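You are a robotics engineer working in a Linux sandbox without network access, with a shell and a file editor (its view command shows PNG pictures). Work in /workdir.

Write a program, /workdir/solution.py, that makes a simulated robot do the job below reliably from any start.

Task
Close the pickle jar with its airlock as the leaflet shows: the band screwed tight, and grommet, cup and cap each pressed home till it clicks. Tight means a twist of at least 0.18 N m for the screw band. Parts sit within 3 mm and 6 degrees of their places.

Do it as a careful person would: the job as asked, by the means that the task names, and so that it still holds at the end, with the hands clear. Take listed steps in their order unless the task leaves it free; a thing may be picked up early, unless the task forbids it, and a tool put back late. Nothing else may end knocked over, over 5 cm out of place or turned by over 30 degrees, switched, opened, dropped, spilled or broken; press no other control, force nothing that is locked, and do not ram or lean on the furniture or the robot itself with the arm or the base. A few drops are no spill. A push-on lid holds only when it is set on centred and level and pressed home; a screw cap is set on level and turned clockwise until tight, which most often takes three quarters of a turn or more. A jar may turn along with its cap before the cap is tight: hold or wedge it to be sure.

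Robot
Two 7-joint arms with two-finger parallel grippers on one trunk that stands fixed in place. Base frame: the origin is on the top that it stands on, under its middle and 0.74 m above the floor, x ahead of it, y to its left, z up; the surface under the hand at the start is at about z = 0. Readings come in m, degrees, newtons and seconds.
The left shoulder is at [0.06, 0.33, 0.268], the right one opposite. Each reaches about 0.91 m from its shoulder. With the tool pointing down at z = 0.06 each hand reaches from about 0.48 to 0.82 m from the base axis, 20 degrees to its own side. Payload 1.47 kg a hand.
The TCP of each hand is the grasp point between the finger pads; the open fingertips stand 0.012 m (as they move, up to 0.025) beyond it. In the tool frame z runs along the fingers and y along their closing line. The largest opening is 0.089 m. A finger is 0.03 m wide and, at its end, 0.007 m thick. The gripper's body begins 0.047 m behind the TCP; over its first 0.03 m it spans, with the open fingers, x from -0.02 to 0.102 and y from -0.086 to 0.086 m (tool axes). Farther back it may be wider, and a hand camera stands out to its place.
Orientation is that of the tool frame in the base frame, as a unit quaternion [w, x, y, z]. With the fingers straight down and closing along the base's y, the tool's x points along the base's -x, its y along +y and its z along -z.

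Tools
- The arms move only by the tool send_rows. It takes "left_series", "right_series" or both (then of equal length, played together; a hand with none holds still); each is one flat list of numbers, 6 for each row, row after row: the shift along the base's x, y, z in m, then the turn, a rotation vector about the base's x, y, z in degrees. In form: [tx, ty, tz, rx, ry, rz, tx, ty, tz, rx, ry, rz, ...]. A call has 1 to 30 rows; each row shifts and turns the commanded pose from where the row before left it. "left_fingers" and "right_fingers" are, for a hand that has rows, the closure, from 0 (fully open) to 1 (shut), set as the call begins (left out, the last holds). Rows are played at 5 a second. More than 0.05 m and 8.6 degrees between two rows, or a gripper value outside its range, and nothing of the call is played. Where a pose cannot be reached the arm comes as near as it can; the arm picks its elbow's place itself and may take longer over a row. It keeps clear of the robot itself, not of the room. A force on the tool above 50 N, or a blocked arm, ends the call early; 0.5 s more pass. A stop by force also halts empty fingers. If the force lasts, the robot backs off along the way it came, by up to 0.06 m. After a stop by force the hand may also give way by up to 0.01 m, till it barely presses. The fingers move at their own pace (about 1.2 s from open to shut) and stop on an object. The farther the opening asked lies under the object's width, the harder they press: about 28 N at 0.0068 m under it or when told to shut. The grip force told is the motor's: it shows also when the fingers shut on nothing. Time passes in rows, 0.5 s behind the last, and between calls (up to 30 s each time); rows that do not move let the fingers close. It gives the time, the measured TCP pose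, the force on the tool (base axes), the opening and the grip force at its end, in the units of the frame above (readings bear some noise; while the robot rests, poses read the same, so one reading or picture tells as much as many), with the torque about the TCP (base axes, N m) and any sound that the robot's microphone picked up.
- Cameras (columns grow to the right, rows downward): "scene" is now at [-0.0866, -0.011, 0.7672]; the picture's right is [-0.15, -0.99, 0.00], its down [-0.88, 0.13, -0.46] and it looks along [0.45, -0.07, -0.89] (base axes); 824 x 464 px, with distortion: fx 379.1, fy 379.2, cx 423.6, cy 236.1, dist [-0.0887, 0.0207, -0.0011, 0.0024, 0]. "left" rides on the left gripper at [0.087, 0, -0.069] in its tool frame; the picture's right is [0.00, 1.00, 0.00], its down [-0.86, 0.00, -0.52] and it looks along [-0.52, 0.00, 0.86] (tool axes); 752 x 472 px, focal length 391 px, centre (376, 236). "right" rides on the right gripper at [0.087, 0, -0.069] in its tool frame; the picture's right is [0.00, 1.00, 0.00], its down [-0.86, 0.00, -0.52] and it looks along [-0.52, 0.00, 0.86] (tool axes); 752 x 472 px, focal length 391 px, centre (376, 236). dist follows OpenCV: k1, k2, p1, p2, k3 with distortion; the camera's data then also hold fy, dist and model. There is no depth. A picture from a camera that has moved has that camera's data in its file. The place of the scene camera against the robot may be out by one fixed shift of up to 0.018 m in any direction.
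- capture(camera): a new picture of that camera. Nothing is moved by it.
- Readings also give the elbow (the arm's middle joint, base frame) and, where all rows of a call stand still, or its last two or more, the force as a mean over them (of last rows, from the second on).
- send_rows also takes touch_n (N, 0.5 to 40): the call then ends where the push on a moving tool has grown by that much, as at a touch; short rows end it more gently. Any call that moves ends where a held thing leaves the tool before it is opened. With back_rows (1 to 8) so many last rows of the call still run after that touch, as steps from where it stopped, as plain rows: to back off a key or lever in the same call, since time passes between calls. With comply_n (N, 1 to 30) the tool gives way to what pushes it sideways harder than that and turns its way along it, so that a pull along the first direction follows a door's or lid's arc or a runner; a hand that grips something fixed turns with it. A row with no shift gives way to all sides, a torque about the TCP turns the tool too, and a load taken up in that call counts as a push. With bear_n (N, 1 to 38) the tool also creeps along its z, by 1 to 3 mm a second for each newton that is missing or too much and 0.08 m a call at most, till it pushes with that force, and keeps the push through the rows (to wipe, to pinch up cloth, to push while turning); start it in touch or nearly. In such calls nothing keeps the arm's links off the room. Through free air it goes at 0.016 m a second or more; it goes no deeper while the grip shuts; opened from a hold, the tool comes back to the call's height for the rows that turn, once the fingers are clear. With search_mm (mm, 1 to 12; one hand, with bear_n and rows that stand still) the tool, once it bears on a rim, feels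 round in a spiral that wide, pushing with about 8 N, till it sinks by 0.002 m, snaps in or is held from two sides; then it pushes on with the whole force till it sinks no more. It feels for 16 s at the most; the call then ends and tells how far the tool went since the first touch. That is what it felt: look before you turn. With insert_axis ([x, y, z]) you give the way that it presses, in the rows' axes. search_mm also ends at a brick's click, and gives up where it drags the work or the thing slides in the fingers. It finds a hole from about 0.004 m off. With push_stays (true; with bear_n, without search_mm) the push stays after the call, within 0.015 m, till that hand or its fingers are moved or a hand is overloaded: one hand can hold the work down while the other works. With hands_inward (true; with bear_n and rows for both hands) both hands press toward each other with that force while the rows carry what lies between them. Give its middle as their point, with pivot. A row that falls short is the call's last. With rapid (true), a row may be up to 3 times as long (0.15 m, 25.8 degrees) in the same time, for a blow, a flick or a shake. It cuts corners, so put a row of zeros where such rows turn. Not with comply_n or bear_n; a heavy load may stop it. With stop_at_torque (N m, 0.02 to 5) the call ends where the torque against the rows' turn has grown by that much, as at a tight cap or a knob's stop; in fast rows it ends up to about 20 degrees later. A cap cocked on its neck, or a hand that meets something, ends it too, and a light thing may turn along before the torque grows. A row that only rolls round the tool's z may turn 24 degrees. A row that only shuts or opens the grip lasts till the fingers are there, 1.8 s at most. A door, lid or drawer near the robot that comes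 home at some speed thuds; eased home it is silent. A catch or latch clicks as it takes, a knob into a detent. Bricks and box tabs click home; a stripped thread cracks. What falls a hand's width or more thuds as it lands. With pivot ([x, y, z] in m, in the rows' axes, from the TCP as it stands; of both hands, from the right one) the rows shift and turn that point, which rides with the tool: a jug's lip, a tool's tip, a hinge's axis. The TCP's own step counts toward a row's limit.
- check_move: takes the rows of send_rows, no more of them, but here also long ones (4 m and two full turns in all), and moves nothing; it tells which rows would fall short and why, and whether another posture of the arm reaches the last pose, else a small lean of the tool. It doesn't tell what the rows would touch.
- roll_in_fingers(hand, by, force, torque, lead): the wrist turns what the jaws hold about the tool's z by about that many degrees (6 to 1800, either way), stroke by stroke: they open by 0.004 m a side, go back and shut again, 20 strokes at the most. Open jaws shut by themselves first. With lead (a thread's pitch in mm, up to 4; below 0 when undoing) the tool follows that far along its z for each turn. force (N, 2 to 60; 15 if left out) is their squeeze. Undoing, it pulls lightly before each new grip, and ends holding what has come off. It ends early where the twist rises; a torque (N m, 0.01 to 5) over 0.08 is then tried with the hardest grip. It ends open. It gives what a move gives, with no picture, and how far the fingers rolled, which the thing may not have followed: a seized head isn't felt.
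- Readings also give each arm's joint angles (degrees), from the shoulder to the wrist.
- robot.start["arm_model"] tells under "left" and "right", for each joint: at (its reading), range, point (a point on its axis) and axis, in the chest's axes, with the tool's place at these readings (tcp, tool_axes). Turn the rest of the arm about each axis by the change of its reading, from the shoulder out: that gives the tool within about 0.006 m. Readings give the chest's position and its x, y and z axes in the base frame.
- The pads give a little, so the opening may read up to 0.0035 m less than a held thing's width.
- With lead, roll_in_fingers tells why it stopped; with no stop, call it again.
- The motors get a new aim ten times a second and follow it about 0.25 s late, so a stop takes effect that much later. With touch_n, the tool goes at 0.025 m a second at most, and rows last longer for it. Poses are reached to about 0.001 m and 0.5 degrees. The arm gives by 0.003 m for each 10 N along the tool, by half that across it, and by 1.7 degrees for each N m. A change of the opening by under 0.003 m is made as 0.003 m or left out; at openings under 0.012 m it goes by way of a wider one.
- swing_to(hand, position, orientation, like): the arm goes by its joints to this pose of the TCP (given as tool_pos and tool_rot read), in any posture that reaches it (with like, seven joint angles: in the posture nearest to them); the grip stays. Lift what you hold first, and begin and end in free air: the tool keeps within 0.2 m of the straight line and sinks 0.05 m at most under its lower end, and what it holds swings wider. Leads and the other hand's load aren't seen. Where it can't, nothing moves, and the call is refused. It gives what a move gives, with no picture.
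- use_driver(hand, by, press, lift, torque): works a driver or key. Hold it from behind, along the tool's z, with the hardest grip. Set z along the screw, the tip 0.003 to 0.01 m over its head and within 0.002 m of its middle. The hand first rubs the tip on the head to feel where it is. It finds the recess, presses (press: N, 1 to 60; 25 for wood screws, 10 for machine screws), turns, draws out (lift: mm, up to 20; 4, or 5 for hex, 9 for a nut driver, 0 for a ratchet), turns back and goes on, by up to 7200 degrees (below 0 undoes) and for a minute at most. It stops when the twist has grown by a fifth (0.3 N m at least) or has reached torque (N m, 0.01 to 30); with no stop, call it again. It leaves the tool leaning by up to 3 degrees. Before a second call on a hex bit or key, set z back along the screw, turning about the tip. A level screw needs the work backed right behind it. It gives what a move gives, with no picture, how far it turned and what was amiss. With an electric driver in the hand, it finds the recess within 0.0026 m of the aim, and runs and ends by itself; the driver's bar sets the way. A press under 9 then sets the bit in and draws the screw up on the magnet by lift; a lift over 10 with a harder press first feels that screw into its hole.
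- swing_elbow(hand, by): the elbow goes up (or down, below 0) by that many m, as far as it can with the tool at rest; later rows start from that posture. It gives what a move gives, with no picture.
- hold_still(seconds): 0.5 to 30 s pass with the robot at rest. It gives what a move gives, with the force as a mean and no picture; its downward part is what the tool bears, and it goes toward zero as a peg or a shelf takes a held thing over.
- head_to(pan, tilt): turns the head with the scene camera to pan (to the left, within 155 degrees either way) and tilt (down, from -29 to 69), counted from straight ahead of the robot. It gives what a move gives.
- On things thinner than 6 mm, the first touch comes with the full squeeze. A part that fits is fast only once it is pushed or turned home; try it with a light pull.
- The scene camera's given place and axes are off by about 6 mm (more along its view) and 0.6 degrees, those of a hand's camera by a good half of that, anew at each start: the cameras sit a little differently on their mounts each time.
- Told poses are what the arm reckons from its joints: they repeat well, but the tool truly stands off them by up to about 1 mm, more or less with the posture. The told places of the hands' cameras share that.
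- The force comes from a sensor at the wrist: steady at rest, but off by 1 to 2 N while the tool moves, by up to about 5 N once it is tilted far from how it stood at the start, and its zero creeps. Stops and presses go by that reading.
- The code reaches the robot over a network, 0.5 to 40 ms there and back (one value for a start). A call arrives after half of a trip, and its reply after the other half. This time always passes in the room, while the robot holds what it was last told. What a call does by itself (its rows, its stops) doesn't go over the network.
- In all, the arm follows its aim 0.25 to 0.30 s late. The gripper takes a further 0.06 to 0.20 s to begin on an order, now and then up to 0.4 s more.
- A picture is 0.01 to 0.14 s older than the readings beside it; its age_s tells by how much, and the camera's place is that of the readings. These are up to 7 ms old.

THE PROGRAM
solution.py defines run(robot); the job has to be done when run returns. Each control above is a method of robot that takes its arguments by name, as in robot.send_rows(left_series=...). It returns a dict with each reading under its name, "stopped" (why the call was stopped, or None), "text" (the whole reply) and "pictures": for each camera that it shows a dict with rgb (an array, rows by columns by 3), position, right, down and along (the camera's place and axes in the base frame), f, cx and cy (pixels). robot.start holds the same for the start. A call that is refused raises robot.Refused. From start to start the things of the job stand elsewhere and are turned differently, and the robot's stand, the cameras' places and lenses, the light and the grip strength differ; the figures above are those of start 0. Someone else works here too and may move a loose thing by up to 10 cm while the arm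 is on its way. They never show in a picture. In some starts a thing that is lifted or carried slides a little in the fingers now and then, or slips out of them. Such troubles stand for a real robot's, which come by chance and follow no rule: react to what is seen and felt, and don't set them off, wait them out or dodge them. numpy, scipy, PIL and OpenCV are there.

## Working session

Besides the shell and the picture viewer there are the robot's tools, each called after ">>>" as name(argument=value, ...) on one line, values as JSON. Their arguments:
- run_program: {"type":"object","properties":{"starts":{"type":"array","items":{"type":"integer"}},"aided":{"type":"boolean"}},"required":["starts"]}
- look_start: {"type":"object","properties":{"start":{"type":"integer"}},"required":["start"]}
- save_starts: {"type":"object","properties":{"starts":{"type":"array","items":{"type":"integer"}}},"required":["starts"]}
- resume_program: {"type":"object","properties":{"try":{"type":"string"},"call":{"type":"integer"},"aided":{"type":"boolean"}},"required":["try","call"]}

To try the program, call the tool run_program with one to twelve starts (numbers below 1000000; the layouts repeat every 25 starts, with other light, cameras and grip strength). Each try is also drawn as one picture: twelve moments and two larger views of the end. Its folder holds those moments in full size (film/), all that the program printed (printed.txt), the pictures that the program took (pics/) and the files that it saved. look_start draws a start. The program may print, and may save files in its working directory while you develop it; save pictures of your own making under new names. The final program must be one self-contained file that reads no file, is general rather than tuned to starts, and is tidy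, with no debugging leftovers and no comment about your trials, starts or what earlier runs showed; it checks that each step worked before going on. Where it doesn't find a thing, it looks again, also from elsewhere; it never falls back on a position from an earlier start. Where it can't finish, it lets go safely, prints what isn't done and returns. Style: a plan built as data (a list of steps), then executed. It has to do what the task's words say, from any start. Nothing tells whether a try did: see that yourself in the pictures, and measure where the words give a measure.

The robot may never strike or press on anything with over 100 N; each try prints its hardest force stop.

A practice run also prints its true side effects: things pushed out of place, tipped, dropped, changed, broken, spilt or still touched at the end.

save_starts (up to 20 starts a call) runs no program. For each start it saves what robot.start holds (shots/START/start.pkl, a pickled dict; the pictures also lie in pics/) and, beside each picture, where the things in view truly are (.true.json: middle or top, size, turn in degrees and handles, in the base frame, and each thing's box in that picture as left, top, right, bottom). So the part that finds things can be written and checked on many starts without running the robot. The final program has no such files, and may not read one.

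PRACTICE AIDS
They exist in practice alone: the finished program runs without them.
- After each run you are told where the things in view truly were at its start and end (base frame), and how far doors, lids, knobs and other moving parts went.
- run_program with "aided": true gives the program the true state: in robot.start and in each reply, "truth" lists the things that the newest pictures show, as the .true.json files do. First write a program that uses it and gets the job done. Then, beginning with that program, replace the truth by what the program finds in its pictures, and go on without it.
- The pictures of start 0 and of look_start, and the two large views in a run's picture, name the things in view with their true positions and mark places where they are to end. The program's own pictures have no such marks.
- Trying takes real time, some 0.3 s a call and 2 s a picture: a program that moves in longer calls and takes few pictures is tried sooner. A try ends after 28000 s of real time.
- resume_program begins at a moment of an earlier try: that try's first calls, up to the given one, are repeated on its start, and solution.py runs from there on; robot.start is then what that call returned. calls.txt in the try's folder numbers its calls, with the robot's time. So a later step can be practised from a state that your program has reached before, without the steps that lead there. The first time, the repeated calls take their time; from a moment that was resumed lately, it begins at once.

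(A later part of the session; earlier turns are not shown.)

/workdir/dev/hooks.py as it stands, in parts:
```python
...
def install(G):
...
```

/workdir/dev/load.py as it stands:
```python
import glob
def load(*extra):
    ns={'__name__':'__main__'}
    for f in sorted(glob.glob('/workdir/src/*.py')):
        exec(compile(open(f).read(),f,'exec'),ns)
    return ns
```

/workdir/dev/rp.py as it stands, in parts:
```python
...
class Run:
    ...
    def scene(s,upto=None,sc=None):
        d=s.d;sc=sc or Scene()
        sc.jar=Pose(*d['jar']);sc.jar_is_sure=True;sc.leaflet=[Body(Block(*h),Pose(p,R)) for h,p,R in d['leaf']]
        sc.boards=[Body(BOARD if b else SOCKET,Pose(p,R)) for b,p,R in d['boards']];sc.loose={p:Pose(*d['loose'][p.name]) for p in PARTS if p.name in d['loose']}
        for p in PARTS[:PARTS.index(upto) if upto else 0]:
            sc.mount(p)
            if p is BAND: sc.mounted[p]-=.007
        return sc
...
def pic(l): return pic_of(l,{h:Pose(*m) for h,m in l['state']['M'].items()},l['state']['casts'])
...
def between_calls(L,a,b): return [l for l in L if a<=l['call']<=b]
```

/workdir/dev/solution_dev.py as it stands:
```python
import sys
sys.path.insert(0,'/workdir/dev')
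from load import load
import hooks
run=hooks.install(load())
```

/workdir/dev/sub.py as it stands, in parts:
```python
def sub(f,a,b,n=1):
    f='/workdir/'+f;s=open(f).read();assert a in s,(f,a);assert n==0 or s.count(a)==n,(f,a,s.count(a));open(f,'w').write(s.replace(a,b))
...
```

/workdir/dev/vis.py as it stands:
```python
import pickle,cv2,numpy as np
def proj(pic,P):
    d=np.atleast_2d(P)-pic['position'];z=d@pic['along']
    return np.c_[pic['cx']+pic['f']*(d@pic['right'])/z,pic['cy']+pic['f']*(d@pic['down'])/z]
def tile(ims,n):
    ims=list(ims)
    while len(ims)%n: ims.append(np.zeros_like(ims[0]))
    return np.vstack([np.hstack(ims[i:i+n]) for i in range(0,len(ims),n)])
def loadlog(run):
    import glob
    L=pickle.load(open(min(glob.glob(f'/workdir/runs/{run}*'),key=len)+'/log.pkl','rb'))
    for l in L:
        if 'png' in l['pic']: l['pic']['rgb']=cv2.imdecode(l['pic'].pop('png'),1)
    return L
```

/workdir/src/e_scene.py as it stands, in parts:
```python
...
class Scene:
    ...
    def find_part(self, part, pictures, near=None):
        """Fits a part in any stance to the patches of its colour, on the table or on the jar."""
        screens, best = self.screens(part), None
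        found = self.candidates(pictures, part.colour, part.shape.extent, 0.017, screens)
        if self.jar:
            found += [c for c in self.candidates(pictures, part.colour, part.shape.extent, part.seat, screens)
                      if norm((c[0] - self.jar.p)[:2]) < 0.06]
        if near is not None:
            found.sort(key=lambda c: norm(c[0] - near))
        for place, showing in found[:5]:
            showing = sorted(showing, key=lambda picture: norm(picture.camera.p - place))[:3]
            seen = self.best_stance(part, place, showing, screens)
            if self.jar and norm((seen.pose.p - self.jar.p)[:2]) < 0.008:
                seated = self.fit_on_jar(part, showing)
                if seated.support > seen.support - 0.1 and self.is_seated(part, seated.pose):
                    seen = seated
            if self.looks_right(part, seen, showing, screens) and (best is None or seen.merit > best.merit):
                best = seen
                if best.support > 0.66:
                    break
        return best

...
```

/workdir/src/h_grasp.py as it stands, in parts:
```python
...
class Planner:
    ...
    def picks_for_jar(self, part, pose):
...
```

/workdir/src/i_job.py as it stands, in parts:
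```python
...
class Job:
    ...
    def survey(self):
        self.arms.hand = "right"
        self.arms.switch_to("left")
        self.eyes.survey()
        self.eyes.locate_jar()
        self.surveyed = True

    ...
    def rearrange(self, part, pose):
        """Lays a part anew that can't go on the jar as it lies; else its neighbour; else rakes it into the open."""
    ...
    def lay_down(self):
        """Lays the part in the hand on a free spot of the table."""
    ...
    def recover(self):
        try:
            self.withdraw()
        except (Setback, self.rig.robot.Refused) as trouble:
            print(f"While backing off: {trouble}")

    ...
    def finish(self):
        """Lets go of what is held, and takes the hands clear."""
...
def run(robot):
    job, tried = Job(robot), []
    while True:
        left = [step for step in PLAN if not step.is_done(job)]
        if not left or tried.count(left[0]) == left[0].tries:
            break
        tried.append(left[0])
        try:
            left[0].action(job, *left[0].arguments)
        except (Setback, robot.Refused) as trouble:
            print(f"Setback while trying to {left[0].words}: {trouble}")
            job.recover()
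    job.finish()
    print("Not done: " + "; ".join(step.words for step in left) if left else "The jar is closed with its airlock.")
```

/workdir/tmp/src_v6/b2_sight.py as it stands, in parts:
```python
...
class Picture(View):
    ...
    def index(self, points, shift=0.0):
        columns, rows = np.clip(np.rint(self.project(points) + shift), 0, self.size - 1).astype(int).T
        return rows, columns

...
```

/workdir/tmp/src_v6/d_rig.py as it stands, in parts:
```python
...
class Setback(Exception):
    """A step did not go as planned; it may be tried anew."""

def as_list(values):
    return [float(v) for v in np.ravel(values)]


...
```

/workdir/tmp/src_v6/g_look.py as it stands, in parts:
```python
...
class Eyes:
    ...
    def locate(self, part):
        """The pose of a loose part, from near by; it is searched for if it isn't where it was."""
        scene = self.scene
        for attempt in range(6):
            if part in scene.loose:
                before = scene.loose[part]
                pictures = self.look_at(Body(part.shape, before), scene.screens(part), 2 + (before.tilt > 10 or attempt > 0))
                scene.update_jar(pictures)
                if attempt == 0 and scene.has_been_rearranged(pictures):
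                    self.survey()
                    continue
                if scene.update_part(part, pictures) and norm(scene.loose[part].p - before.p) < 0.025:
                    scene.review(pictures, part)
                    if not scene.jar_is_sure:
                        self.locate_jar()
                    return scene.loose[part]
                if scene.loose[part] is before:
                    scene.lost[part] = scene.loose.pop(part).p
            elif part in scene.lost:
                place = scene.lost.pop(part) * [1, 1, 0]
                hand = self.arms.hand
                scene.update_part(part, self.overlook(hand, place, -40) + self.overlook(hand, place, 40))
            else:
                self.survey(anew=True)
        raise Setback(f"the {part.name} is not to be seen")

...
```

```bash
cd /workdir; python3 - <<'EOF'
import sys;sys.path.insert(0,'dev')
from sub import *
sub('src/e_scene.py','seen.support - 0.1 and','seen.support - 0.13 and')
sub('src/d_rig.py','''def as_list(''','''class Impasse(Exception):
    """The job can't go on."""


def as_list(''')
sub('src/g_look.py','for attempt in range(6):\n            if part in scene.loose','for attempt in range(14):\n            if part in scene.loose')
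sub('src/g_look.py','raise Setback(f"the {part.name} is not to be seen")','raise Impasse(f"the {part.name} is nowhere to be seen")')
sub('src/i_job.py','''            job.recover()
    job.finish()''','''            job.recover()
        except Impasse as trouble:
            print(f"Giving up: {trouble}")
            break
    job.finish()''')
EOF
cat > dev/solution_flip.py <<'EOF'
import sys
sys.path.insert(0,'/workdir/dev')
import numpy as np,hooks,load
G=load.load()
_run=hooks.install(G)
def prepare(G,S):
    S['limit']=1500
    def run(robot):
        job=G['Job'](robot);job.survey();P=G['print'];res=[]
        rng=np.random.default_rng(int(robot.start['pictures']['left']['rgb'].sum()))
        parts=[G[n] for n in ('SEAL','BAND','CAP')]+[G[n] for n in rng.choice(['GUARD','LID','GROMMET','BELL'],2,replace=False)]
        for part in parts:
            for goal in (180,0):
                part.rests=goal;G['stances'].cache_clear();seq=[]
                for k in range(6):
                    try:
                        if job.arms.load: job.lay_down()
                        pose=job.eyes.locate(part);seq.append(round(pose.tilt))
                        if goal==180 and (pose.tilt>170 or k==4): break
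                        if goal==0:
                            job.scene.mounted={q:q.seat for q in G['PARTS'][:G['PARTS'].index(part)]}
                            ok=job.planner.picks_for_jar(part,pose);job.scene.mounted={}
                            if ok: break
                        job.rearrange(part,pose)
                    except (G['Setback'],robot.Refused) as e:
                        P('setback',e);seq.append('x');job.recover()
                res.append(f'{part.name}{seq}')
        job.finish();P(' '.join(res[:5]));P(' '.join(res[5:]))
    G['run']=run
def run(robot): _run(robot,prepare)
EOF
cp dev/solution_flip.py solution.py
```

```text
(no output)
```

>>> run_program(starts=[1002,1005,1008,1018], aided=true)

```text
start 1002: the program ran to its end; ended at 1416 s after 612 calls; force stops 0; side effects: none; picture: runs/040_start1002/film.png
truly, at the start (base frame, m): pickle jar middle [0.227, -0.164, 0.07], turned -104.0 degrees; pickle guard middle [0.265, -0.041, 0.021], turned -19.0 degrees; rubber seal middle [0.232, 0.065, 0.014], turned -90.0 degrees; airlock lid middle [0.232, 0.145, 0.019], turned -90.0 degrees; floating bell middle [0.232, -0.44, 0.026], turned -90.0 degrees; screw band middle [0.232, 0.227, 0.019], turned -90.0 degrees; rubber grommet middle [0.263, -0.267, 0.019], turned 169.0 degrees; airlock cup middle [0.345, -0.246, 0.019], turned -129.0 degrees; vented cap middle [0.317, -0.517, 0.007], turned -167.0 degrees; airlock leaflet middle [0.529, -0.116, 0.133], turned -85.0 degrees; airlock board middle [0.232, -0.405, 0.012], turned -90.0 degrees; lid board middle [0.232, 0.105, 0.005], turned -90.0 degrees
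truly, at the end (base frame, m): pickle jar middle [0.227, -0.164, 0.07], turned -104.0 degrees; pickle guard middle [0.487, 0.355, 0.011], turned -109.0 degrees; rubber seal middle [0.449, 0.247, 0.004], turned -68.0 degrees; airlock lid middle [0.232, 0.145, 0.019], turned -90.0 degrees; floating bell middle [0.361, 0.164, 0.01], turned -61.0 degrees; screw band middle [0.361, 0.317, 0.028], turned -90.0 degrees; rubber grommet middle [0.263, -0.267, 0.019], turned 169.0 degrees; airlock cup middle [0.345, -0.246, 0.019], turned -129.0 degrees; vented cap middle [0.38, -0.4, 0.022], turned -120.0 degrees
truly, parts that move: vacuum pump knob slides from 0 (shut) to 30 (open) mm: -0 at the start, -0 to -0 on the way, -0 at the end; vacuum jar lid turns from 0 (shut) to 100 (open) degrees: 0 at the start, 0 to 0 on the way, 0 at the end
[263] REARRANGED
[417] REARRANGED
[612] seal[0, 0, 0, 180] seal[180, 0] band[0, 90, 180] band[180, 90] cap[0, 180]
[612] cap[180, 90] guard[0, 132, 130, 130, 130] guard[130, 0] bell[0, 90, 180] bell[180, 90]

start 1005: the program ran to its end; ended at 1144 s after 519 calls; force stops 0; side effects: none; picture: runs/040_start1005/film.png
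truly, at the start (base frame, m): pickle jar middle [0.178, -0.2, 0.07], turned 22.0 degrees; pickle guard middle [0.187, -0.085, 0.021], turned 47.0 degrees; rubber seal middle [0.197, 0.015, 0.014], turned -88.0 degrees; airlock lid middle [0.194, 0.095, 0.019], turned -88.0 degrees; floating bell middle [0.182, -0.49, 0.026], turned -90.0 degrees; screw band middle [0.192, 0.177, 0.019], turned -88.0 degrees; rubber grommet middle [0.208, -0.358, 0.019], turned -17.0 degrees; airlock cup middle [0.261, -0.313, 0.019], turned -85.0 degrees; vented cap middle [0.239, -0.593, 0.012], turned 170.0 degrees; airlock leaflet middle [0.505, -0.16, 0.133], turned -92.0 degrees; lid board middle [0.195, 0.055, 0.005], turned -88.0 degrees
truly, at the end (base frame, m): pickle jar middle [0.178, -0.2, 0.07], turned 22.0 degrees; pickle guard middle [0.412, 0.243, 0.011], turned -20.0 degrees; rubber seal middle [0.305, -0.026, 0.004], turned -154.0 degrees; airlock lid middle [0.325, 0.195, 0.009], turned 121.0 degrees; screw band middle [0.34, 0.099, 0.027], turned -60.0 degrees; rubber grommet middle [0.208, -0.358, 0.019], turned -17.0 degrees; airlock cup middle [0.261, -0.313, 0.019], turned -85.0 degrees; vented cap middle [0.439, 0.139, 0.022], turned 150.0 degrees
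[516] seal[0, 0, 0, 0, 0] seal[0] band[0, 90, 180] band[180, 90] cap[15, 90, 180]
[516] cap[180, 90] lid[0, 180] lid[180, 0] guard[0, 133, 180] guard[180, 131, 0]

start 1008: the program ran to its end; ended at 986 s after 447 calls; force stops 0; side effects: none; picture: runs/040_start1008/film.png
truly, at the start (base frame, m): pickle jar middle [0.294, -0.151, 0.07], turned -89.0 degrees; pickle guard middle [0.28, -0.044, 0.021], turned -101.0 degrees; rubber seal middle [0.267, 0.068, 0.014], turned -91.0 degrees; airlock lid middle [0.268, 0.148, 0.019], turned -91.0 degrees; screw band middle [0.269, 0.23, 0.019], turned -91.0 degrees; rubber grommet middle [0.308, -0.258, 0.009], turned 127.0 degrees; airlock cup middle [0.296, -0.364, 0.019], turned -78.0 degrees; vented cap middle [0.307, -0.462, 0.007], turned 29.0 degrees; airlock board middle [0.232, -0.405, 0.012], turned -90.0 degrees; airlock leaflet middle [0.545, -0.149, 0.133], turned -77.0 degrees; lid board middle [0.267, 0.108, 0.005], turned -91.0 degrees
truly, at the end (base frame, m): pickle jar middle [0.294, -0.151, 0.07], turned -89.0 degrees; pickle guard middle [0.28, -0.044, 0.021], turned -101.0 degrees; rubber seal middle [0.131, 0.012, 0.004], turned -22.0 degrees; airlock lid middle [0.375, 0.195, 0.009], turned 109.0 degrees; floating bell middle [0.421, 0.299, 0.01], turned -1.0 degrees; screw band middle [0.137, -0.115, 0.028], turned -30.0 degrees; rubber grommet middle [0.308, -0.258, 0.009], turned 127.0 degrees; airlock cup middle [0.296, -0.364, 0.019], turned -78.0 degrees; vented cap middle [0.139, 0.143, 0.022], turned 120.0 degrees
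[443] seal[0, 0, 180] seal[180, 0] band[0, 90, 180] band[180, 90] cap[0, 180]
[443] cap[180, 90] lid[0, 180] lid[180, 0] bell[0, 90, 180] bell[180, 90]

start 1018: the program ran to its end; ended at 1256 s after 549 calls; force stops 0; side effects: none; picture: runs/040_start1018/film.png
truly, at the start (base frame, m): pickle jar middle [0.243, -0.153, 0.07], turned -81.0 degrees; pickle guard middle [0.227, -0.047, 0.021], turned 15.0 degrees; rubber seal middle [0.248, 0.064, 0.014], turned -89.0 degrees; airlock lid middle [0.247, 0.144, 0.019], turned -89.0 degrees; floating bell middle [0.17, -0.338, 0.01], turned -85.0 degrees; screw band middle [0.246, 0.226, 0.019], turned -89.0 degrees; rubber grommet middle [0.226, -0.341, 0.019], turned 101.0 degrees; airlock cup middle [0.312, -0.339, 0.019], turned -174.0 degrees; vented cap middle [0.24, -0.56, 0.017], turned 139.0 degrees; airlock leaflet middle [0.516, -0.035, 0.133], turned -92.0 degrees; lid board middle [0.247, 0.104, 0.005], turned -89.0 degrees; airlock board middle [0.232, -0.405, 0.012], turned -90.0 degrees
truly, at the end (base frame, m): pickle jar middle [0.243, -0.153, 0.07], turned -81.0 degrees; pickle guard middle [0.227, -0.047, 0.021], turned 15.0 degrees; rubber seal middle [0.239, 0.358, 0.004], turned 151.0 degrees; airlock lid middle [0.325, 0.396, 0.009], turned -180.0 degrees; floating bell middle [0.487, -0.329, 0.016], turned -68.0 degrees; screw band middle [0.44, 0.343, 0.027], turned -90.0 degrees; rubber grommet middle [0.226, -0.341, 0.019], turned 101.0 degrees; airlock cup middle [0.312, -0.339, 0.019], turned -174.0 degrees; vented cap middle [0.42, -0.421, 0.022], turned -120.0 degrees
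[546] seal[0, 0, 0, 0, 180] seal[180, 180, 0] band[0, 90, 180] band[180, 90] cap[0, 90, 180]
[546] cap[180, 90] bell[90, 180] bell[180, 90, 0] lid[0, 180] lid[180, 0]
```

```bash
cd /workdir; cp dev/solution_dev.py solution.py
```

```text
(no output)
```

>>> run_program(starts=[2007,2014,2018,2006,2015,2021,2000,2003,2009,2012,2019,2023], aided=true)

```text
start 2007: the program ran to its end; ended at 676 s after 407 calls; force stops 0; side effects: none; picture: runs/041_start2007/film.png
truly, at the start (base frame, m): pickle jar middle [0.205, -0.142, 0.07], turned -92.0 degrees; pickle guard middle [0.214, -0.015, 0.021], turned 0.0 degrees; rubber seal middle [0.198, 0.068, 0.014], turned -98.0 degrees; airlock lid middle [0.21, 0.147, 0.019], turned -98.0 degrees; floating bell middle [0.182, -0.44, 0.026], turned -90.0 degrees; screw band middle [0.221, 0.228, 0.019], turned -98.0 degrees; rubber grommet middle [0.266, -0.404, 0.009], turned 166.0 degrees; airlock cup middle [0.255, -0.345, 0.019], turned -78.0 degrees; vented cap middle [0.222, -0.561, 0.013], turned -61.0 degrees; airlock leaflet middle [0.49, -0.051, 0.133], turned -95.0 degrees; lid board middle [0.204, 0.107, 0.005], turned -98.0 degrees; airlock board middle [0.182, -0.405, 0.012], turned -90.0 degrees
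truly, at the end (base frame, m): pickle jar middle [0.205, -0.142, 0.07], turned -93.0 degrees; rubber seal middle [0.204, -0.142, 0.139], turned -135.0 degrees; airlock lid middle [0.205, -0.142, 0.148], turned -131.0 degrees; screw band middle [0.205, -0.142, 0.139], turned 58.0 degrees; airlock cup middle [0.205, -0.142, 0.18], turned -49.0 degrees; vented cap middle [0.205, -0.142, 0.211], turned 34.0 degrees
[406] The jar is closed with its airlock.

start 2014: the program ran to its end; ended at 767 s after 445 calls; force stops 0; side effects: none; picture: runs/041_start2014/film.png
truly, at the start (base frame, m): pickle jar middle [0.238, -0.165, 0.07], turned 89.0 degrees; pickle guard middle [0.146, -0.04, 0.017], turned 147.0 degrees; rubber seal middle [0.194, 0.077, 0.014], turned -88.0 degrees; airlock lid middle [0.192, 0.157, 0.019], turned -88.0 degrees; screw band middle [0.189, 0.239, 0.019], turned -88.0 degrees; rubber grommet middle [0.3, -0.312, 0.01], turned -49.0 degrees; airlock cup middle [0.267, -0.336, 0.019], turned -22.0 degrees; airlock leaflet middle [0.473, -0.061, 0.133], turned -105.0 degrees; airlock board middle [0.182, -0.405, 0.012], turned -90.0 degrees; lid board middle [0.193, 0.117, 0.005], turned -88.0 degrees
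truly, at the end (base frame, m): pickle jar middle [0.239, -0.165, 0.07], turned 88.0 degrees; airlock lid middle [0.238, -0.165, 0.148], turned -120.0 degrees; screw band middle [0.239, -0.165, 0.139], turned 54.0 degrees; rubber grommet middle [0.238, -0.165, 0.158], turned 66.0 degrees; airlock cup middle [0.238, -0.165, 0.18], turned -168.0 degrees; vented cap middle [0.238, -0.165, 0.211], turned 8.0 degrees
[444] The jar is closed with its airlock.

start 2018: the program ran to its end; ended at 897 s after 473 calls; force stops 0; side effects: none; picture: runs/041_start2018/film.png
truly, at the start (base frame, m): pickle jar middle [0.243, -0.153, 0.07], turned -81.0 degrees; pickle guard middle [0.227, -0.047, 0.021], turned 15.0 degrees; rubber seal middle [0.248, 0.064, 0.014], turned -89.0 degrees; airlock lid middle [0.247, 0.144, 0.019], turned -89.0 degrees; floating bell middle [0.17, -0.338, 0.01], turned -85.0 degrees; screw band middle [0.246, 0.226, 0.019], turned -89.0 degrees; rubber grommet middle [0.226, -0.341, 0.019], turned 101.0 degrees; airlock cup middle [0.312, -0.339, 0.019], turned -174.0 degrees; vented cap middle [0.24, -0.56, 0.017], turned 139.0 degrees; airlock leaflet middle [0.516, -0.035, 0.133], turned -92.0 degrees; lid board middle [0.247, 0.104, 0.005], turned -89.0 degrees; airlock board middle [0.232, -0.405, 0.012], turned -90.0 degrees
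truly, at the end (base frame, m): pickle jar middle [0.243, -0.153, 0.07], turned -81.0 degrees; pickle guard middle [0.242, -0.152, 0.127], turned 5.0 degrees; airlock lid middle [0.242, -0.153, 0.148], turned -111.0 degrees; screw band middle [0.243, -0.153, 0.139], turned 47.0 degrees; rubber grommet middle [0.242, -0.153, 0.158], turned 111.0 degrees; airlock cup middle [0.242, -0.153, 0.18], turned -50.0 degrees; vented cap middle [0.242, -0.153, 0.211], turned -138.0 degrees
[206] set the grommet on: the left arm has no room for a straight move
[356] set the bell on: the bell can't go on the jar as it is held
[473] The jar is closed with its airlock.

start 2006: the program ran to its end; ended at 811 s after 454 calls; force stops 0; side effects: none; picture: runs/041_start2006/film.png
truly, at the start (base frame, m): pickle jar middle [0.286, -0.143, 0.07], turned 177.0 degrees; pickle guard middle [0.243, -0.04, 0.021], turned -108.0 degrees; rubber seal middle [0.246, 0.064, 0.014], turned -88.0 degrees; airlock lid middle [0.243, 0.144, 0.019], turned -88.0 degrees; floating bell middle [0.214, -0.22, 0.01], turned -7.0 degrees; screw band middle [0.241, 0.226, 0.019], turned -88.0 degrees; rubber grommet middle [0.345, -0.287, 0.009], turned -25.0 degrees; airlock cup middle [0.23, -0.309, 0.029], turned 138.0 degrees; airlock leaflet middle [0.533, -0.165, 0.133], turned -90.0 degrees; airlock board middle [0.24, -0.401, 0.012], turned -89.0 degrees; lid board middle [0.244, 0.104, 0.005], turned -88.0 degrees
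truly, at the end (base frame, m): pickle jar middle [0.287, -0.143, 0.07], turned 177.0 degrees; airlock lid middle [0.286, -0.143, 0.148], turned -118.0 degrees; floating bell middle [0.287, -0.143, 0.194], turned 39.0 degrees; screw band middle [0.287, -0.143, 0.139], turned 52.0 degrees; rubber grommet middle [0.286, -0.143, 0.158], turned -1.0 degrees; airlock cup middle [0.286, -0.143, 0.18], turned 42.0 degrees; vented cap middle [0.286, -0.143, 0.211], turned 157.0 degrees
[454] The jar is closed with its airlock.

start 2015: the program ran to its end; ended at 794 s after 455 calls; force stops 0; side effects: none; picture: runs/041_start2015/film.png
truly, at the start (base frame, m): pickle jar middle [0.193, 0.102, 0.07], turned -88.0 degrees; pickle guard middle [0.217, 0.213, 0.021], turned 111.0 degrees; rubber seal middle [0.182, 0.315, 0.014], turned -90.0 degrees; airlock lid middle [0.182, 0.395, 0.019], turned -90.0 degrees; floating bell middle [0.235, -0.174, 0.01], turned -93.0 degrees; rubber grommet middle [0.255, -0.092, 0.009], turned -69.0 degrees; airlock cup middle [0.27, -0.136, 0.019], turned 86.0 degrees; vented cap middle [0.251, -0.283, 0.007], turned 132.0 degrees; airlock leaflet middle [0.511, 0.095, 0.133], turned -73.0 degrees; airlock board middle [0.174, -0.142, 0.012], turned -91.0 degrees; lid board middle [0.182, 0.355, 0.005], turned -90.0 degrees
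truly, at the end (base frame, m): pickle jar middle [0.192, 0.102, 0.07], turned -87.0 degrees; airlock lid middle [0.193, 0.101, 0.148], turned 63.0 degrees; screw band middle [0.193, 0.102, 0.139], turned -124.0 degrees; rubber grommet middle [0.193, 0.101, 0.158], turned -64.0 degrees; airlock cup middle [0.193, 0.101, 0.18], turned 16.0 degrees; vented cap middle [0.193, 0.101, 0.211], turned 139.0 degrees
truly, parts that move: vacuum pump knob slides from 0 (shut) to 30 (open) mm: -0 at the start, -0 to -0 on the way, -0 at the end; vacuum jar lid turns from 0 (shut) to 100 (open) degrees: 0 at the start, 0 to 0 on the way, 0 at the end
[452] The jar is closed with its airlock.

start 2021: the program ran to its end; ended at 973 s after 414 calls; force stops 0; side effects: none; picture: runs/041_start2021/film.png
truly, at the start (base frame, m): pickle jar middle [0.277, -0.112, 0.07], turned 85.0 degrees; pickle guard middle [0.251, -0.013, 0.018], turned 169.0 degrees; rubber seal middle [0.243, 0.115, 0.014], turned -90.0 degrees; airlock lid middle [0.243, 0.195, 0.019], turned -90.0 degrees; floating bell middle [0.167, -0.187, 0.01], turned 58.0 degrees; screw band middle [0.243, 0.277, 0.019], turned -90.0 degrees; rubber grommet middle [0.237, -0.281, 0.019], turned 113.0 degrees; airlock cup middle [0.284, -0.35, 0.019], turned 178.0 degrees; vented cap middle [0.246, -0.504, 0.017], turned 27.0 degrees; airlock leaflet middle [0.527, -0.094, 0.133], turned -98.0 degrees; airlock board middle [0.225, -0.352, 0.012], turned -90.0 degrees; lid board middle [0.243, 0.155, 0.005], turned -90.0 degrees
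truly, at the end (base frame, m): pickle jar middle [0.277, -0.112, 0.07], turned 85.0 degrees; pickle guard middle [0.278, -0.112, 0.127], turned 165.0 degrees; rubber seal middle [0.277, -0.112, 0.139], turned -108.0 degrees; airlock lid middle [0.243, 0.195, 0.019], turned -90.0 degrees; floating bell middle [0.167, -0.187, 0.01], turned 58.0 degrees; screw band middle [0.243, 0.277, 0.019], turned -90.0 degrees; rubber grommet middle [0.237, -0.281, 0.019], turned 113.0 degrees; airlock cup middle [0.284, -0.35, 0.019], turned 178.0 degrees; vented cap middle [0.246, -0.504, 0.017], turned 27.0 degrees
truly, parts that move: vacuum jar lid turns from 0 (shut) to 100 (open) degrees: 0 at the start, 0 to 0 on the way, 0 at the end
[160] set the lid on: the lid is no longer where it was
[241] set the lid on: the lid is no longer where it was
[410] Giving up: the lid is nowhere to be seen
[414] Not done: set the lid on; set the band on; screw the band tight; set the grommet on; press the grommet home; set the cup on; press the cup home; set t

start 2000: the program ran to its end; ended at 729 s after 430 calls; force stops 0; side effects: none; picture: runs/041_start2000/film.png
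truly, at the start (base frame, m): pickle jar middle [0.244, -0.091, 0.07], turned -93.0 degrees; pickle guard middle [0.195, 0.051, 0.021], turned -165.0 degrees; rubber seal middle [0.224, 0.114, 0.014], turned -84.0 degrees; airlock lid middle [0.216, 0.193, 0.019], turned -84.0 degrees; screw band middle [0.208, 0.275, 0.019], turned -84.0 degrees; rubber grommet middle [0.175, -0.224, 0.019], turned -173.0 degrees; airlock cup middle [0.263, -0.328, 0.019], turned -28.0 degrees; airlock leaflet middle [0.494, -0.074, 0.133], turned -104.0 degrees; lid board middle [0.22, 0.153, 0.005], turned -84.0 degrees; airlock board middle [0.182, -0.355, 0.012], turned -90.0 degrees
truly, at the end (base frame, m): pickle jar middle [0.244, -0.091, 0.07], turned -94.0 degrees; airlock lid middle [0.244, -0.091, 0.148], turned -112.0 degrees; floating bell middle [0.244, -0.092, 0.194], turned -29.0 degrees; screw band middle [0.244, -0.091, 0.139], turned 70.0 degrees; airlock cup middle [0.244, -0.091, 0.18], turned 12.0 degrees; vented cap middle [0.244, -0.091, 0.211], turned 75.0 degrees
[430] The jar is closed with its airlock.

start 2003: the program ran to its end; ended at 679 s after 389 calls; force stops 0; side effects: none; picture: runs/041_start2003/film.png
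truly, at the start (base frame, m): pickle jar middle [0.325, -0.195, 0.07], turned 156.0 degrees; pickle guard middle [0.206, -0.102, 0.021], turned 8.0 degrees; rubber seal middle [0.232, 0.015, 0.014], turned -90.0 degrees; airlock lid middle [0.232, 0.095, 0.019], turned -90.0 degrees; floating bell middle [0.242, -0.481, 0.026], turned -90.0 degrees; screw band middle [0.232, 0.177, 0.019], turned -90.0 degrees; rubber grommet middle [0.297, -0.427, 0.009], turned -37.0 degrees; airlock cup middle [0.272, -0.353, 0.029], turned 40.0 degrees; vented cap middle [0.248, -0.609, 0.015], turned -99.0 degrees; lid board middle [0.232, 0.055, 0.005], turned -90.0 degrees; airlock leaflet middle [0.539, -0.274, 0.133], turned -96.0 degrees
truly, at the end (base frame, m): pickle jar middle [0.325, -0.195, 0.07], turned 159.0 degrees; airlock lid middle [0.325, -0.196, 0.148], turned -127.0 degrees; screw band middle [0.325, -0.195, 0.139], turned 32.0 degrees; airlock cup middle [0.325, -0.196, 0.18], turned -69.0 degrees; vented cap middle [0.325, -0.196, 0.211], turned -2.0 degrees
[31] set the guard on: the guard is no longer where it was
[389] The jar is closed with its airlock.

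start 2009: the program ran to its end; ended at 684 s after 401 calls; force stops 0; side effects: none; picture: runs/041_start2009/film.png
truly, at the start (base frame, m): pickle jar middle [0.233, -0.171, 0.07], turned -90.0 degrees; pickle guard middle [0.253, -0.021, 0.021], turned 57.0 degrees; rubber seal middle [0.254, 0.076, 0.014], turned -84.0 degrees; airlock lid middle [0.245, 0.156, 0.019], turned -84.0 degrees; screw band middle [0.236, 0.237, 0.019], turned -84.0 degrees; rubber grommet middle [0.34, -0.276, 0.009], turned 19.0 degrees; airlock cup middle [0.297, -0.329, 0.022], turned -5.0 degrees; airlock leaflet middle [0.521, -0.178, 0.133], turned -99.0 degrees; airlock board middle [0.228, -0.403, 0.012], turned -90.0 degrees; lid board middle [0.249, 0.116, 0.005], turned -84.0 degrees
truly, at the end (base frame, m): pickle jar middle [0.233, -0.171, 0.07], turned -90.0 degrees; airlock lid middle [0.234, -0.17, 0.148], turned -114.0 degrees; screw band middle [0.233, -0.171, 0.139], turned 47.0 degrees; rubber grommet middle [0.234, -0.17, 0.158], turned 68.0 degrees; airlock cup middle [0.234, -0.17, 0.18], turned 14.0 degrees; vented cap middle [0.234, -0.17, 0.211], turned 52.0 degrees
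[401] The jar is closed with its airlock.

start 2012: the program ran to its end; ended at 655 s after 398 calls; force stops 0; side effects: none; picture: runs/041_start2012/film.png
truly, at the start (base frame, m): pickle jar middle [0.316, -0.155, 0.07], turned -6.0 degrees; pickle guard middle [0.279, -0.047, 0.018], turned -79.0 degrees; rubber seal middle [0.187, -0.008, 0.012], turned 60.0 degrees; airlock lid middle [0.232, 0.145, 0.019], turned -90.0 degrees; screw band middle [0.232, 0.227, 0.019], turned -90.0 degrees; rubber grommet middle [0.285, -0.3, 0.009], turned -92.0 degrees; airlock cup middle [0.346, -0.314, 0.019], turned 19.0 degrees; airlock leaflet middle [0.519, -0.225, 0.133], turned -93.0 degrees; airlock board middle [0.232, -0.405, 0.012], turned -90.0 degrees; lid board middle [0.232, 0.105, 0.005], turned -90.0 degrees
truly, at the end (base frame, m): pickle jar middle [0.316, -0.155, 0.07], turned -6.0 degrees; airlock lid middle [0.317, -0.155, 0.148], turned -126.0 degrees; screw band middle [0.316, -0.155, 0.139], turned 47.0 degrees; airlock cup middle [0.317, -0.155, 0.18], turned 69.0 degrees; vented cap middle [0.317, -0.155, 0.211], turned 116.0 degrees
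[398] The jar is closed with its airlock.

start 2019: the program ran to its end; ended at 693 s after 413 calls; force stops 0; side effects: none; picture: runs/041_start2019/film.png
truly, at the start (base frame, m): pickle jar middle [0.284, -0.137, 0.07], turned -76.0 degrees; pickle guard middle [0.15, -0.013, 0.021], turned -115.0 degrees; rubber seal middle [0.232, 0.007, 0.011], turned 140.0 degrees; airlock lid middle [0.182, 0.145, 0.019], turned -90.0 degrees; floating bell middle [0.182, -0.44, 0.026], turned -90.0 degrees; screw band middle [0.182, 0.227, 0.019], turned -90.0 degrees; rubber grommet middle [0.23, -0.28, 0.01], turned -24.0 degrees; airlock cup middle [0.26, -0.348, 0.019], turned 132.0 degrees; vented cap middle [0.25, -0.547, 0.007], turned -148.0 degrees; airlock leaflet middle [0.482, -0.214, 0.133], turned -90.0 degrees; filter jug middle [0.854, -0.01, 0.235], turned 0.0 degrees; water filter funnel middle [0.88, -0.01, 0.339], turned 0.0 degrees; airlock board middle [0.182, -0.405, 0.012], turned -90.0 degrees; lid board middle [0.182, 0.105, 0.005], turned -90.0 degrees
truly, at the end (base frame, m): pickle jar middle [0.284, -0.137, 0.07], turned -76.0 degrees; airlock lid middle [0.285, -0.137, 0.148], turned -147.0 degrees; screw band middle [0.284, -0.137, 0.139], turned 27.0 degrees; airlock cup middle [0.285, -0.137, 0.18], turned 14.0 degrees; vented cap middle [0.285, -0.137, 0.211], turned -59.0 degrees
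truly, parts that move: vacuum pump knob slides from 0 (shut) to 30 (open) mm: -0 at the start, -0 to -0 on the way, -0 at the end; vacuum jar lid turns from 0 (shut) to 100 (open) degrees: 0 at the start, 0 to 0 on the way, 0 at the end
[33] set the guard on: the guard is no longer where it was
[412] The jar is closed with its airlock.

start 2023: the program ran to its end; ended at 752 s after 442 calls; force stops 0; side effects: none; picture: runs/041_start2023/film.png
truly, at the start (base frame, m): pickle jar middle [0.287, -0.155, 0.07], turned -90.0 degrees; pickle guard middle [0.277, -0.062, 0.017], turned 90.0 degrees; rubber seal middle [0.186, 0.0, 0.011], turned 79.0 degrees; airlock lid middle [0.232, 0.145, 0.019], turned -90.0 degrees; floating bell middle [0.185, -0.234, 0.016], turned -76.0 degrees; screw band middle [0.232, 0.227, 0.019], turned -90.0 degrees; rubber grommet middle [0.336, -0.297, 0.009], turned 113.0 degrees; airlock cup middle [0.203, -0.317, 0.029], turned 141.0 degrees; vented cap middle [0.307, -0.564, 0.007], turned -130.0 degrees; airlock leaflet middle [0.558, -0.134, 0.133], turned -88.0 degrees; lid board middle [0.232, 0.105, 0.005], turned -90.0 degrees; airlock board middle [0.232, -0.405, 0.012], turned -90.0 degrees
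truly, at the end (base frame, m): pickle jar middle [0.288, -0.155, 0.07], turned -90.0 degrees; airlock lid middle [0.288, -0.155, 0.148], turned -134.0 degrees; floating bell middle [0.288, -0.154, 0.194], turned -48.0 degrees; screw band middle [0.288, -0.155, 0.139], turned 54.0 degrees; rubber grommet middle [0.288, -0.155, 0.158], turned 142.0 degrees; airlock cup middle [0.288, -0.155, 0.18], turned 41.0 degrees; vented cap middle [0.288, -0.155, 0.211], turned -39.0 degrees
[213] set the grommet on: the fingers missed the grommet
[280] set the cup on: the fingers met something beside the cup
[442] The jar is closed with its airlock.
```

```bash
cd /workdir/runs; sed -n '1,3p;/== mount lid/,$p' 041_start2021/log.txt | cut -c1-200 | head -40
```

```text
[0|0] == survey cpu 0
[19|34] survey jar [ 278.  -111.4] sure True err [1.  0.6] yaw 85.0 ['lid'] 2 {'left': 0.91, 'right': 0.95}
[23|61] locate_jar jar [ 277.3 -112.3] sure True err [ 0.3 -0.3] yaw 85.0
[87|159] == mount lid cpu 36
[102|189]    NO TRAVEL [  -4.  -23.    4.  125.   18.   89. -124.] [-170.  -61.  -67.   98.  -38.  114. -115.]
[105|197] survey jar [ 278.4 -111.5] sure True err [1.4 0.5] yaw 85.0 ['lid'] 2 {'left': 0.91, 'right': 0.95}
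[125|245] survey jar [ 277.9 -112.2] sure True err [ 0.9 -0.2] yaw 85.0 [] 2 {'left': 0.91, 'right': 0.95}
[132|261] LOCATE lid [242.8 196.4   9.4] err [-0.2  1.4 -9.6] tilt 180/0
[132|261]  NO PICKS
[132|261]  picks 297 8s right cost 12.1 lean -120 at [-14.6  -0.  -20. ] w 0.048 open 0.066 q [  39.   21.   12.  116.   68.   62. -130.]
[137|286]  hover err [  0.4   0.3 -10. ] tilt 180/0 sup 0.55 n 262
[139|287]    rows {'touch_n': 3.5} p [254.2 185.1  33. ] F [3.1, -1.6, -0.7] Mz 0.08 w 0.0665  25 (right hand): the force on the tool changed by as much as was asked
[140|292]    rows {'touch_n': 3.5} p [254.2 185.1  33. ] F [3.0, -1.7, -0.7] Mz 0.1 w 0.0665   3 (right hand): the force on the tool changed by as much as was asked
[140|294]  felt, left 4.0
[140|294] Setback while trying to set the lid on: the fingers met something beside the lid
[141|296] == mount lid cpu 80
[149|306] LOCATE lid [243.2 195.3   9.5] err [ 0.2  0.3 -9.5] tilt 180/0
[149|306]  NO PICKS
[149|306]  picks 296 7s left cost 12.2 lean -120 at [-14.6  -0.  -20. ] w 0.048 open 0.066 q [ -12.   11.   31.  127.   13.  100. -163.]
[160|343]  hover NONE true [243. 195.  19.] 0 sup 0.57 n 258
[160|343] Setback while trying to set the lid on: the lid is no longer where it was
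[161|344] == mount lid cpu 95
[189|403] survey jar [ 277.4 -111.5] sure True err [0.4 0.5] yaw 85.0 ['lid'] 2 {'left': 0.91, 'right': 0.95}
[207|448] survey jar [ 277.3 -111.2] sure True err [0.3 0.8] yaw 85.0 ['lid'] 2 {'left': 0.91, 'right': 0.95}
[223|488] survey jar [ 277.5 -111.5] sure True err [0.5 0.5] yaw 85.0 [] 2 {'left': 0.91, 'right': 0.95}
[230|513] LOCATE lid [242.9 195.3   9.5] err [-0.1  0.3 -9.5] tilt 180/0
[230|513]  NO PICKS
[230|513]  picks 295 7s left cost 12.7 lean -120 at [-12.1  -0.  -24.4] w 0.048 open 0.066 q [ -29.   -7.   25.  147.   36.   94. -157.]
[241|548]  hover NONE true [243. 195.  19.] 0 sup 0.60 n 249
[241|548] Setback while trying to set the lid on: the lid is no longer where it was
[242|550] == mount lid cpu 165
[278|640] survey jar [ 277.5 -111.9] sure True err [0.5 0.1] yaw 85.0 ['lid'] 2 {'left': 0.91, 'right': 0.95}
[292|671] survey jar [ 277.9 -111.6] sure True err [0.9 0.4] yaw 85.0 ['lid'] 2 {'left': 0.91, 'right': 0.95}
[314|716] survey jar [ 277.4 -112.2] sure True err [ 0.4 -0.2] yaw 85.0 ['lid'] 2 {'left': 0.91, 'right': 0.95}
[330|754] survey jar [ 277.5 -111.4] sure True err [0.5 0.6] yaw 85.0 [] 2 {'left': 0.91, 'right': 0.95}
[358|829] survey jar [ 277.2 -110.7] sure True err [0.2 1.3] yaw 85.0 ['lid'] 2 {'left': 0.91, 'right': 0.95}
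[376|870] survey jar [ 277.4 -110.7] sure True err [0.4 1.3] yaw 85.0 ['lid'] 2 {'left': 0.91, 'right': 0.95}
[394|918] survey jar [ 277.9 -111.7] sure True err [0.9 0.3] yaw 85.0 ['lid'] 2 {'left': 0.91, 'right': 0.95}
[410|955] survey jar [ 277.4 -111.5] sure True err [0.4 0.5] yaw 85.0 [] 2 {'left': 0.91, 'right': 0.95}
[410|955] Giving up: the lid is nowhere to be seen
```

```bash
cd /workdir; sed -n 1,125p src/b2_sight.py; cat dev/vt.py | head -40
```

```text
# ----------------------------------------------------------------------------------------------
# Pictures, and fitting a shape's edges to them
# ----------------------------------------------------------------------------------------------
NOMINAL_MOUNT = Pose(np.array([0.0867, 0, -0.06925]),
                     Rotation.from_matrix([[0, -.856, -.517], [1, 0, 0], [0, -.517, .856]]).as_matrix())


TABLE_TONE = np.log([139.0, 95.5, 60.5])
GREY = np.array([0.07, -0.11])


def within_work_area(points):
    return (points[..., 0] > -0.12) & (points[..., 0] < 0.7) & (np.abs(points[..., 1]) < 0.8)


@dataclass(frozen=True)
class Colour:
    """Bounds on hue (degrees), saturation and brightness; the first two are of log(red/green) and log(blue/green)."""
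    hue: tuple = (-180, 180)
    saturation: tuple = (0, 9)
    brightness: tuple = (0, 999)


class View:
    """A hand's camera at some pose of the tool: what it would see, and where."""

    def __init__(self, tool, mount, width, lens, robot=()):
        self.tool, self.camera, self.width = tool, tool @ mount, width
        self.f, self.centre = lens["f"], np.array([lens["cx"], lens["cy"]]) - 0.5
        self.size = np.array(lens["rgb"].shape[1::-1])
        self.screens = [*finger_blocks(tool, width), *robot]

    def project(self, points):
        local = self.camera.to_local(points)
        return self.centre + self.f * local[..., :2] / np.maximum(local[..., 2:], 1e-3)

    def rays(self, pixels):
        flat = (np.asarray(pixels) - self.centre) / self.f
        return unit(np.concatenate([flat, np.ones_like(flat[..., :1])], -1) @ self.camera.R.T)

    def on_level(self, pixels, z):
        rays = self.rays(pixels)
        return self.camera.p + rays * (z - self.camera.p[2]) / np.minimum(rays[..., 2:], -0.02)

    def pixel_size(self, point):
        return max(self.camera.to_local(point)[2], 0.08) / self.f

    def shows(self, points, screens=(), border=4):
        """Which points are in the picture and hidden neither by the fingers nor by other bodies."""
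        pixels = self.project(points)
        shown = ((pixels > border) & (pixels < self.size - border)).all(-1)
        for screen in (*self.screens, *screens):
            if shown.any() and screen.may_hide(points, self.camera.p):
                shown &= ~screen.hides(points, self.camera.p)
        return shown


class Picture(View):
    """One shot of a hand's camera, with its colours and their gradients."""

    def __init__(self, shot, tool_place, mount, width, robot=(), cast=0.0):
        axes = Rotation.from_matrix(np.c_[shot["right"], shot["down"], shot["along"]]).as_matrix()
        super().__init__(Pose(np.array(tool_place), axes @ NOMINAL_MOUNT.R.T), mount, width, shot, robot)
        self.rgb = cv2.GaussianBlur(np.asarray(shot["rgb"], np.float32), (0, 0), 0.6)
        self.tone = np.log(cv2.GaussianBlur(self.rgb, (0, 0), 0.8) + 8) - np.float32(cast)
        warm, blue = (self.tone[..., k] - self.tone[..., 1] - np.float32(grey) for k, grey in zip((0, 2), GREY))
        self.qualities = np.degrees(np.arctan2(blue, warm)), np.hypot(warm, blue), np.exp(self.tone.max(2)) - 8
        grain = (2 + 0.02 * cv2.blur(self.rgb.max(2), (5, 5)))[..., None]
        gx, gy = (cv2.Sobel(self.rgb, cv2.CV_32F, *order, scale=0.125) / grain for order in ((1, 0), (0, 1)))
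        self.tensor = np.dstack([(gx * gx).sum(2), (gx * gy).sum(2), (gy * gy).sum(2)])

    def colour_cast(self):
        """How the table's colour in this picture differs from its usual one."""
        off, cast = (self.tone[::4, ::4] - TABLE_TONE).reshape(-1, 3), np.zeros(3)
        for _ in range(4):
            alike = (norm(off - cast - (off - cast)[:, 1:2]) < 0.12) & (np.abs(off[:, 1] - cast[1]) < 0.4)
            if alike.mean() > 0.1:
                cast = np.median(off[alike], 0)
        return cast

    def mask(self, colour, where=...):
        hue, saturation, brightness = (quality[where] for quality in self.qualities)
        return (((hue - colour.hue[0]) % 360 <= colour.hue[1] - colour.hue[0])
                & (saturation >= colour.saturation[0]) & (saturation <= colour.saturation[1])
                & (brightness >= colour.brightness[0]) & (brightness <= colour.brightness[1]))

    def index(self, points, shift=0.0):
        columns, rows = np.clip(np.rint(self.project(points) + shift), 0, self.size - 1).astype(int).T
        return rows, columns

    def coloured(self, points, colour, shift=0.0):
        """For each point, whether the picture has a colour there, or some pixels aside."""
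        return self.mask(colour, self.index(points, shift))

    def lightness(self, points):
        return self.tone[self.index(points)].mean(-1)

    def spots(self, colour, extent, level, screens):
        """The middles and merits of patches of a colour that are about as large as a thing at some level."""
        whole = cv2.morphologyEx(np.float32(self.mask(colour)), cv2.MORPH_OPEN, np.ones((2, 2), np.uint8))
        cells = cv2.resize(whole, tuple(self.size // 4), interpolation=cv2.INTER_AREA) > 0
        if not cells.any():
            return
        places = self.on_level(4 * np.argwhere(cells)[:, ::-1] + 1.5, level)
        cells[cells] = within_work_area(places) & self.shows(places, screens, 0)
        mask = whole * cv2.resize(np.float32(cells), tuple(self.size), interpolation=cv2.INTER_NEAREST)
        side = int(np.clip(0.55 * extent / self.pixel_size(self.on_level(self.centre, level)), 4, 110)) * 2 + 1
        inner, middle, outer = (cv2.blur(layer, (s, s), borderType=cv2.BORDER_CONSTANT) for layer, s in (
            (mask, side), (mask + whole, side), (mask + whole, 2 * side + 1)))
        response = inner - 0.15 * np.maximum(4 * outer - middle, 0)
        for _ in range(5):
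            row, column = np.unravel_index(response.argmax(), response.shape)
            if response[row, column] < 0.06:
                break
            top, left = max(row - side // 2, 0), max(column - side // 2, 0)
            rows, columns = np.nonzero(mask[top:row + side // 2 + 1, left:column + side // 2 + 1])
            yield np.array([left + columns.mean(), top + rows.mean()]), response[row, column]
            cv2.circle(response, (int(column), int(row)), side, 0, -1)

    def contrast(self, pixels, normals):
        """Strength of edges that run across the normals (one normal for each row of pixels); 1 is faint."""
        xx, xy, yy = np.moveaxis(cv2.remap(self.tensor, pixels.astype(np.float32), None, cv2.INTER_LINEAR), -1, 0)
        nx, ny = normals[:, :1], normals[:, 1:]
from common import *
from vis import tile,loadlog
import json,os
def mount_from(x): return NOMINAL_MOUNT@Pose(np.array(x[3:6]),from_rotvec(x[:3]))
CAL0={h:mount_from(x) for h,x in pickle.load(open('/workdir/runs/011_start0/cal.pkl','rb')).items()}
def pic_of(l,mounts=None,casts=None):
    h=l['hand'];q={k:np.radians(l['read'][k+'_joint angles']) for k in HANDS}
    robot=[Body(Balls(np.vstack([whole_arm(h,q[h])[:len(ARM_BALLS)],whole_arm(OTHER[h],q[OTHER[h]]),MAST_BALLS])),standing([0,0,0]))]
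    return Picture(l['pic'],l['read'][h+'_tool_pos'],(mounts or {}).get(h,NOMINAL_MOUNT),l['read'][h+'_width'],robot,(casts or {}).get(h,0.))
def draw(pic,bodies,centre,half=90,s=4,screens=(),shift=(0,0),gamma=.8,text=''):
    c=np.round(pic.project(np.array(centre))).astype(int)
    M=np.array([[s,0,-(c[0]-half)*s],[0,s,-(c[1]-half)*s]],float)
    im=cv2.warpAffine(pic.rgb[...,::-1].copy(),M,(int(2*half*s),int(2*half*s)),flags=cv2.INTER_CUBIC);im=(255*(im.clip(0,255)/255)**gamma).astype(np.uint8)
    for b in bodies:
        o=Outline(b,pic,screens)
        for u in o.pixels+shift:
            v=M@np.r_[u,1];cv2.circle(im,(int(v[0]*16),int(v[1]*16)),14,(255,255,0),-1,cv2.LINE_AA,4)
    cv2.putText(im,text,(3,14),0,.45,(255,255,255))
    return im
def show(ims,n): cv2.imwrite('/workdir/tmp/a.png',tile(ims,n))
def mvec(m):
    d=NOMINAL_MOUNT.inverse()@m;return np.r_[np.degrees(to_rotvec(d.R)),d.p*1000]
STARTS=(26,29,34,36,39,43)
def mounts_of(L):
    out={}
    for h in HANDS:
        ls=[l for l in L if l['hand']==h and l['tag'].startswith(('survey','fingers'))][:2]
        out[h]=max((measure_mount(pic_of(l)) for l in ls),key=lambda r:r[1])[0]
    return out
def tget(l,name): return next((t for t in l['truth'] if t['name']==name),None)
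def at(p,axis=UP): return Pose(np.array(p,float),align(UP,unit(axis)))
ALL=[f'025_start{n}' for n in STARTS]+[f'026_start{n}' for n in (52,53,56,58,60,62,65,66,69,71,73,74)]
SH={'pickle guard':Solid((0,19.55,0,3.1),(0,5.9,0,20.2),(0,5.1,0,21)),'rubber seal':Solid((17,19.3,0,7.7),(17,24,5.3,7.7)),
'airlock lid':Solid((7.85,16,0,7),(7.85,24,4.2,7),(7.85,12.85,0,17.9)),'screw band':Solid((25,27.4,0,16.9),(18.35,27.4,15.2,16.9)),
'rubber grommet':Solid((4.8,6.8,0,16.8),(4.8,11.4,8.1,16.8)),'floating bell':Solid((6.7,10.35,0,30.4),(0,10.35,28,30.4)),
'vented cap':Solid((19.4,22.05,0,11.9),(0,21.25,9.4,13)),'airlock cup':Solid((0,4.3,0,22),(0,19,20.2,22.2),(17.2,19,20.2,68))}
def load_run(run):
    L=loadlog(run);f=f'/workdir/tmp/mounts_{run}.pkl'
    if os.path.exists(f): M={h:Pose(*v) for h,v in pickle.load(open(f,'rb')).items()}
    else: M=mounts_of(L);pickle.dump({h:(m.p,m.R) for h,m in M.items()},open(f,'wb'))
```

```bash
cd /workdir/dev; cat > t30.py <<'EOF'
from rp import *
L=loadlog('041_start2021');E=between_calls(L,0,19)[:3]+between_calls(L,126,137)
ims=[]
for l in E[:6]:
    P=pic(l);im=cv2.imdecode(l['pic']['png'],1)
    ims.append(cv2.resize(im[...,::-1],(564,354)))
cv2.imwrite('/workdir/tmp/a.png',np.vstack([np.hstack(ims[i:i+2]) for i in (0,2,4)]))
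print(L[5]['state']['casts'],[ (b[0],b[1]) for b in L[10]['state']['boards']])
EOF
OMP_NUM_THREADS=1 python3 t30.py
```

```text
Traceback (most recent call last):
  File "/workdir/dev/t30.py", line 5, in <module>
    P=pic(l);im=cv2.imdecode(l['pic']['png'],1)
                             ~~~~~~~~^^^^^^^
KeyError: 'png'
```

```bash
cd /workdir/dev; cat > t30.py <<'EOF'
from rp import *
L=loadlog('041_start2021');E=between_calls(L,0,19)[:3]+between_calls(L,126,137)
ims=[]
for l in E[:6]:
    P=pic(l);im=l['pic']['rgb']
    ims.append(cv2.resize(np.uint8(im[...,::-1]),(564,354)))
cv2.imwrite('/workdir/tmp/a.png',np.vstack([np.hstack(ims[i:i+2]) for i in (0,2,4)]))
print({k:v*100 for k,v in L[5]['state']['casts'].items()},[ (b[0],b[1]*1000) for b in L[10]['state']['boards']])
EOF
OMP_NUM_THREADS=1 python3 t30.py
```

```text
{'left': array([0., 0., 0.]), 'right': array([-1.3, -0.7,  4.1])} [(True, array([ 227.2, -351.9,    4.8])), (False, array([ 227. , -306.9,   16.8]))]
```

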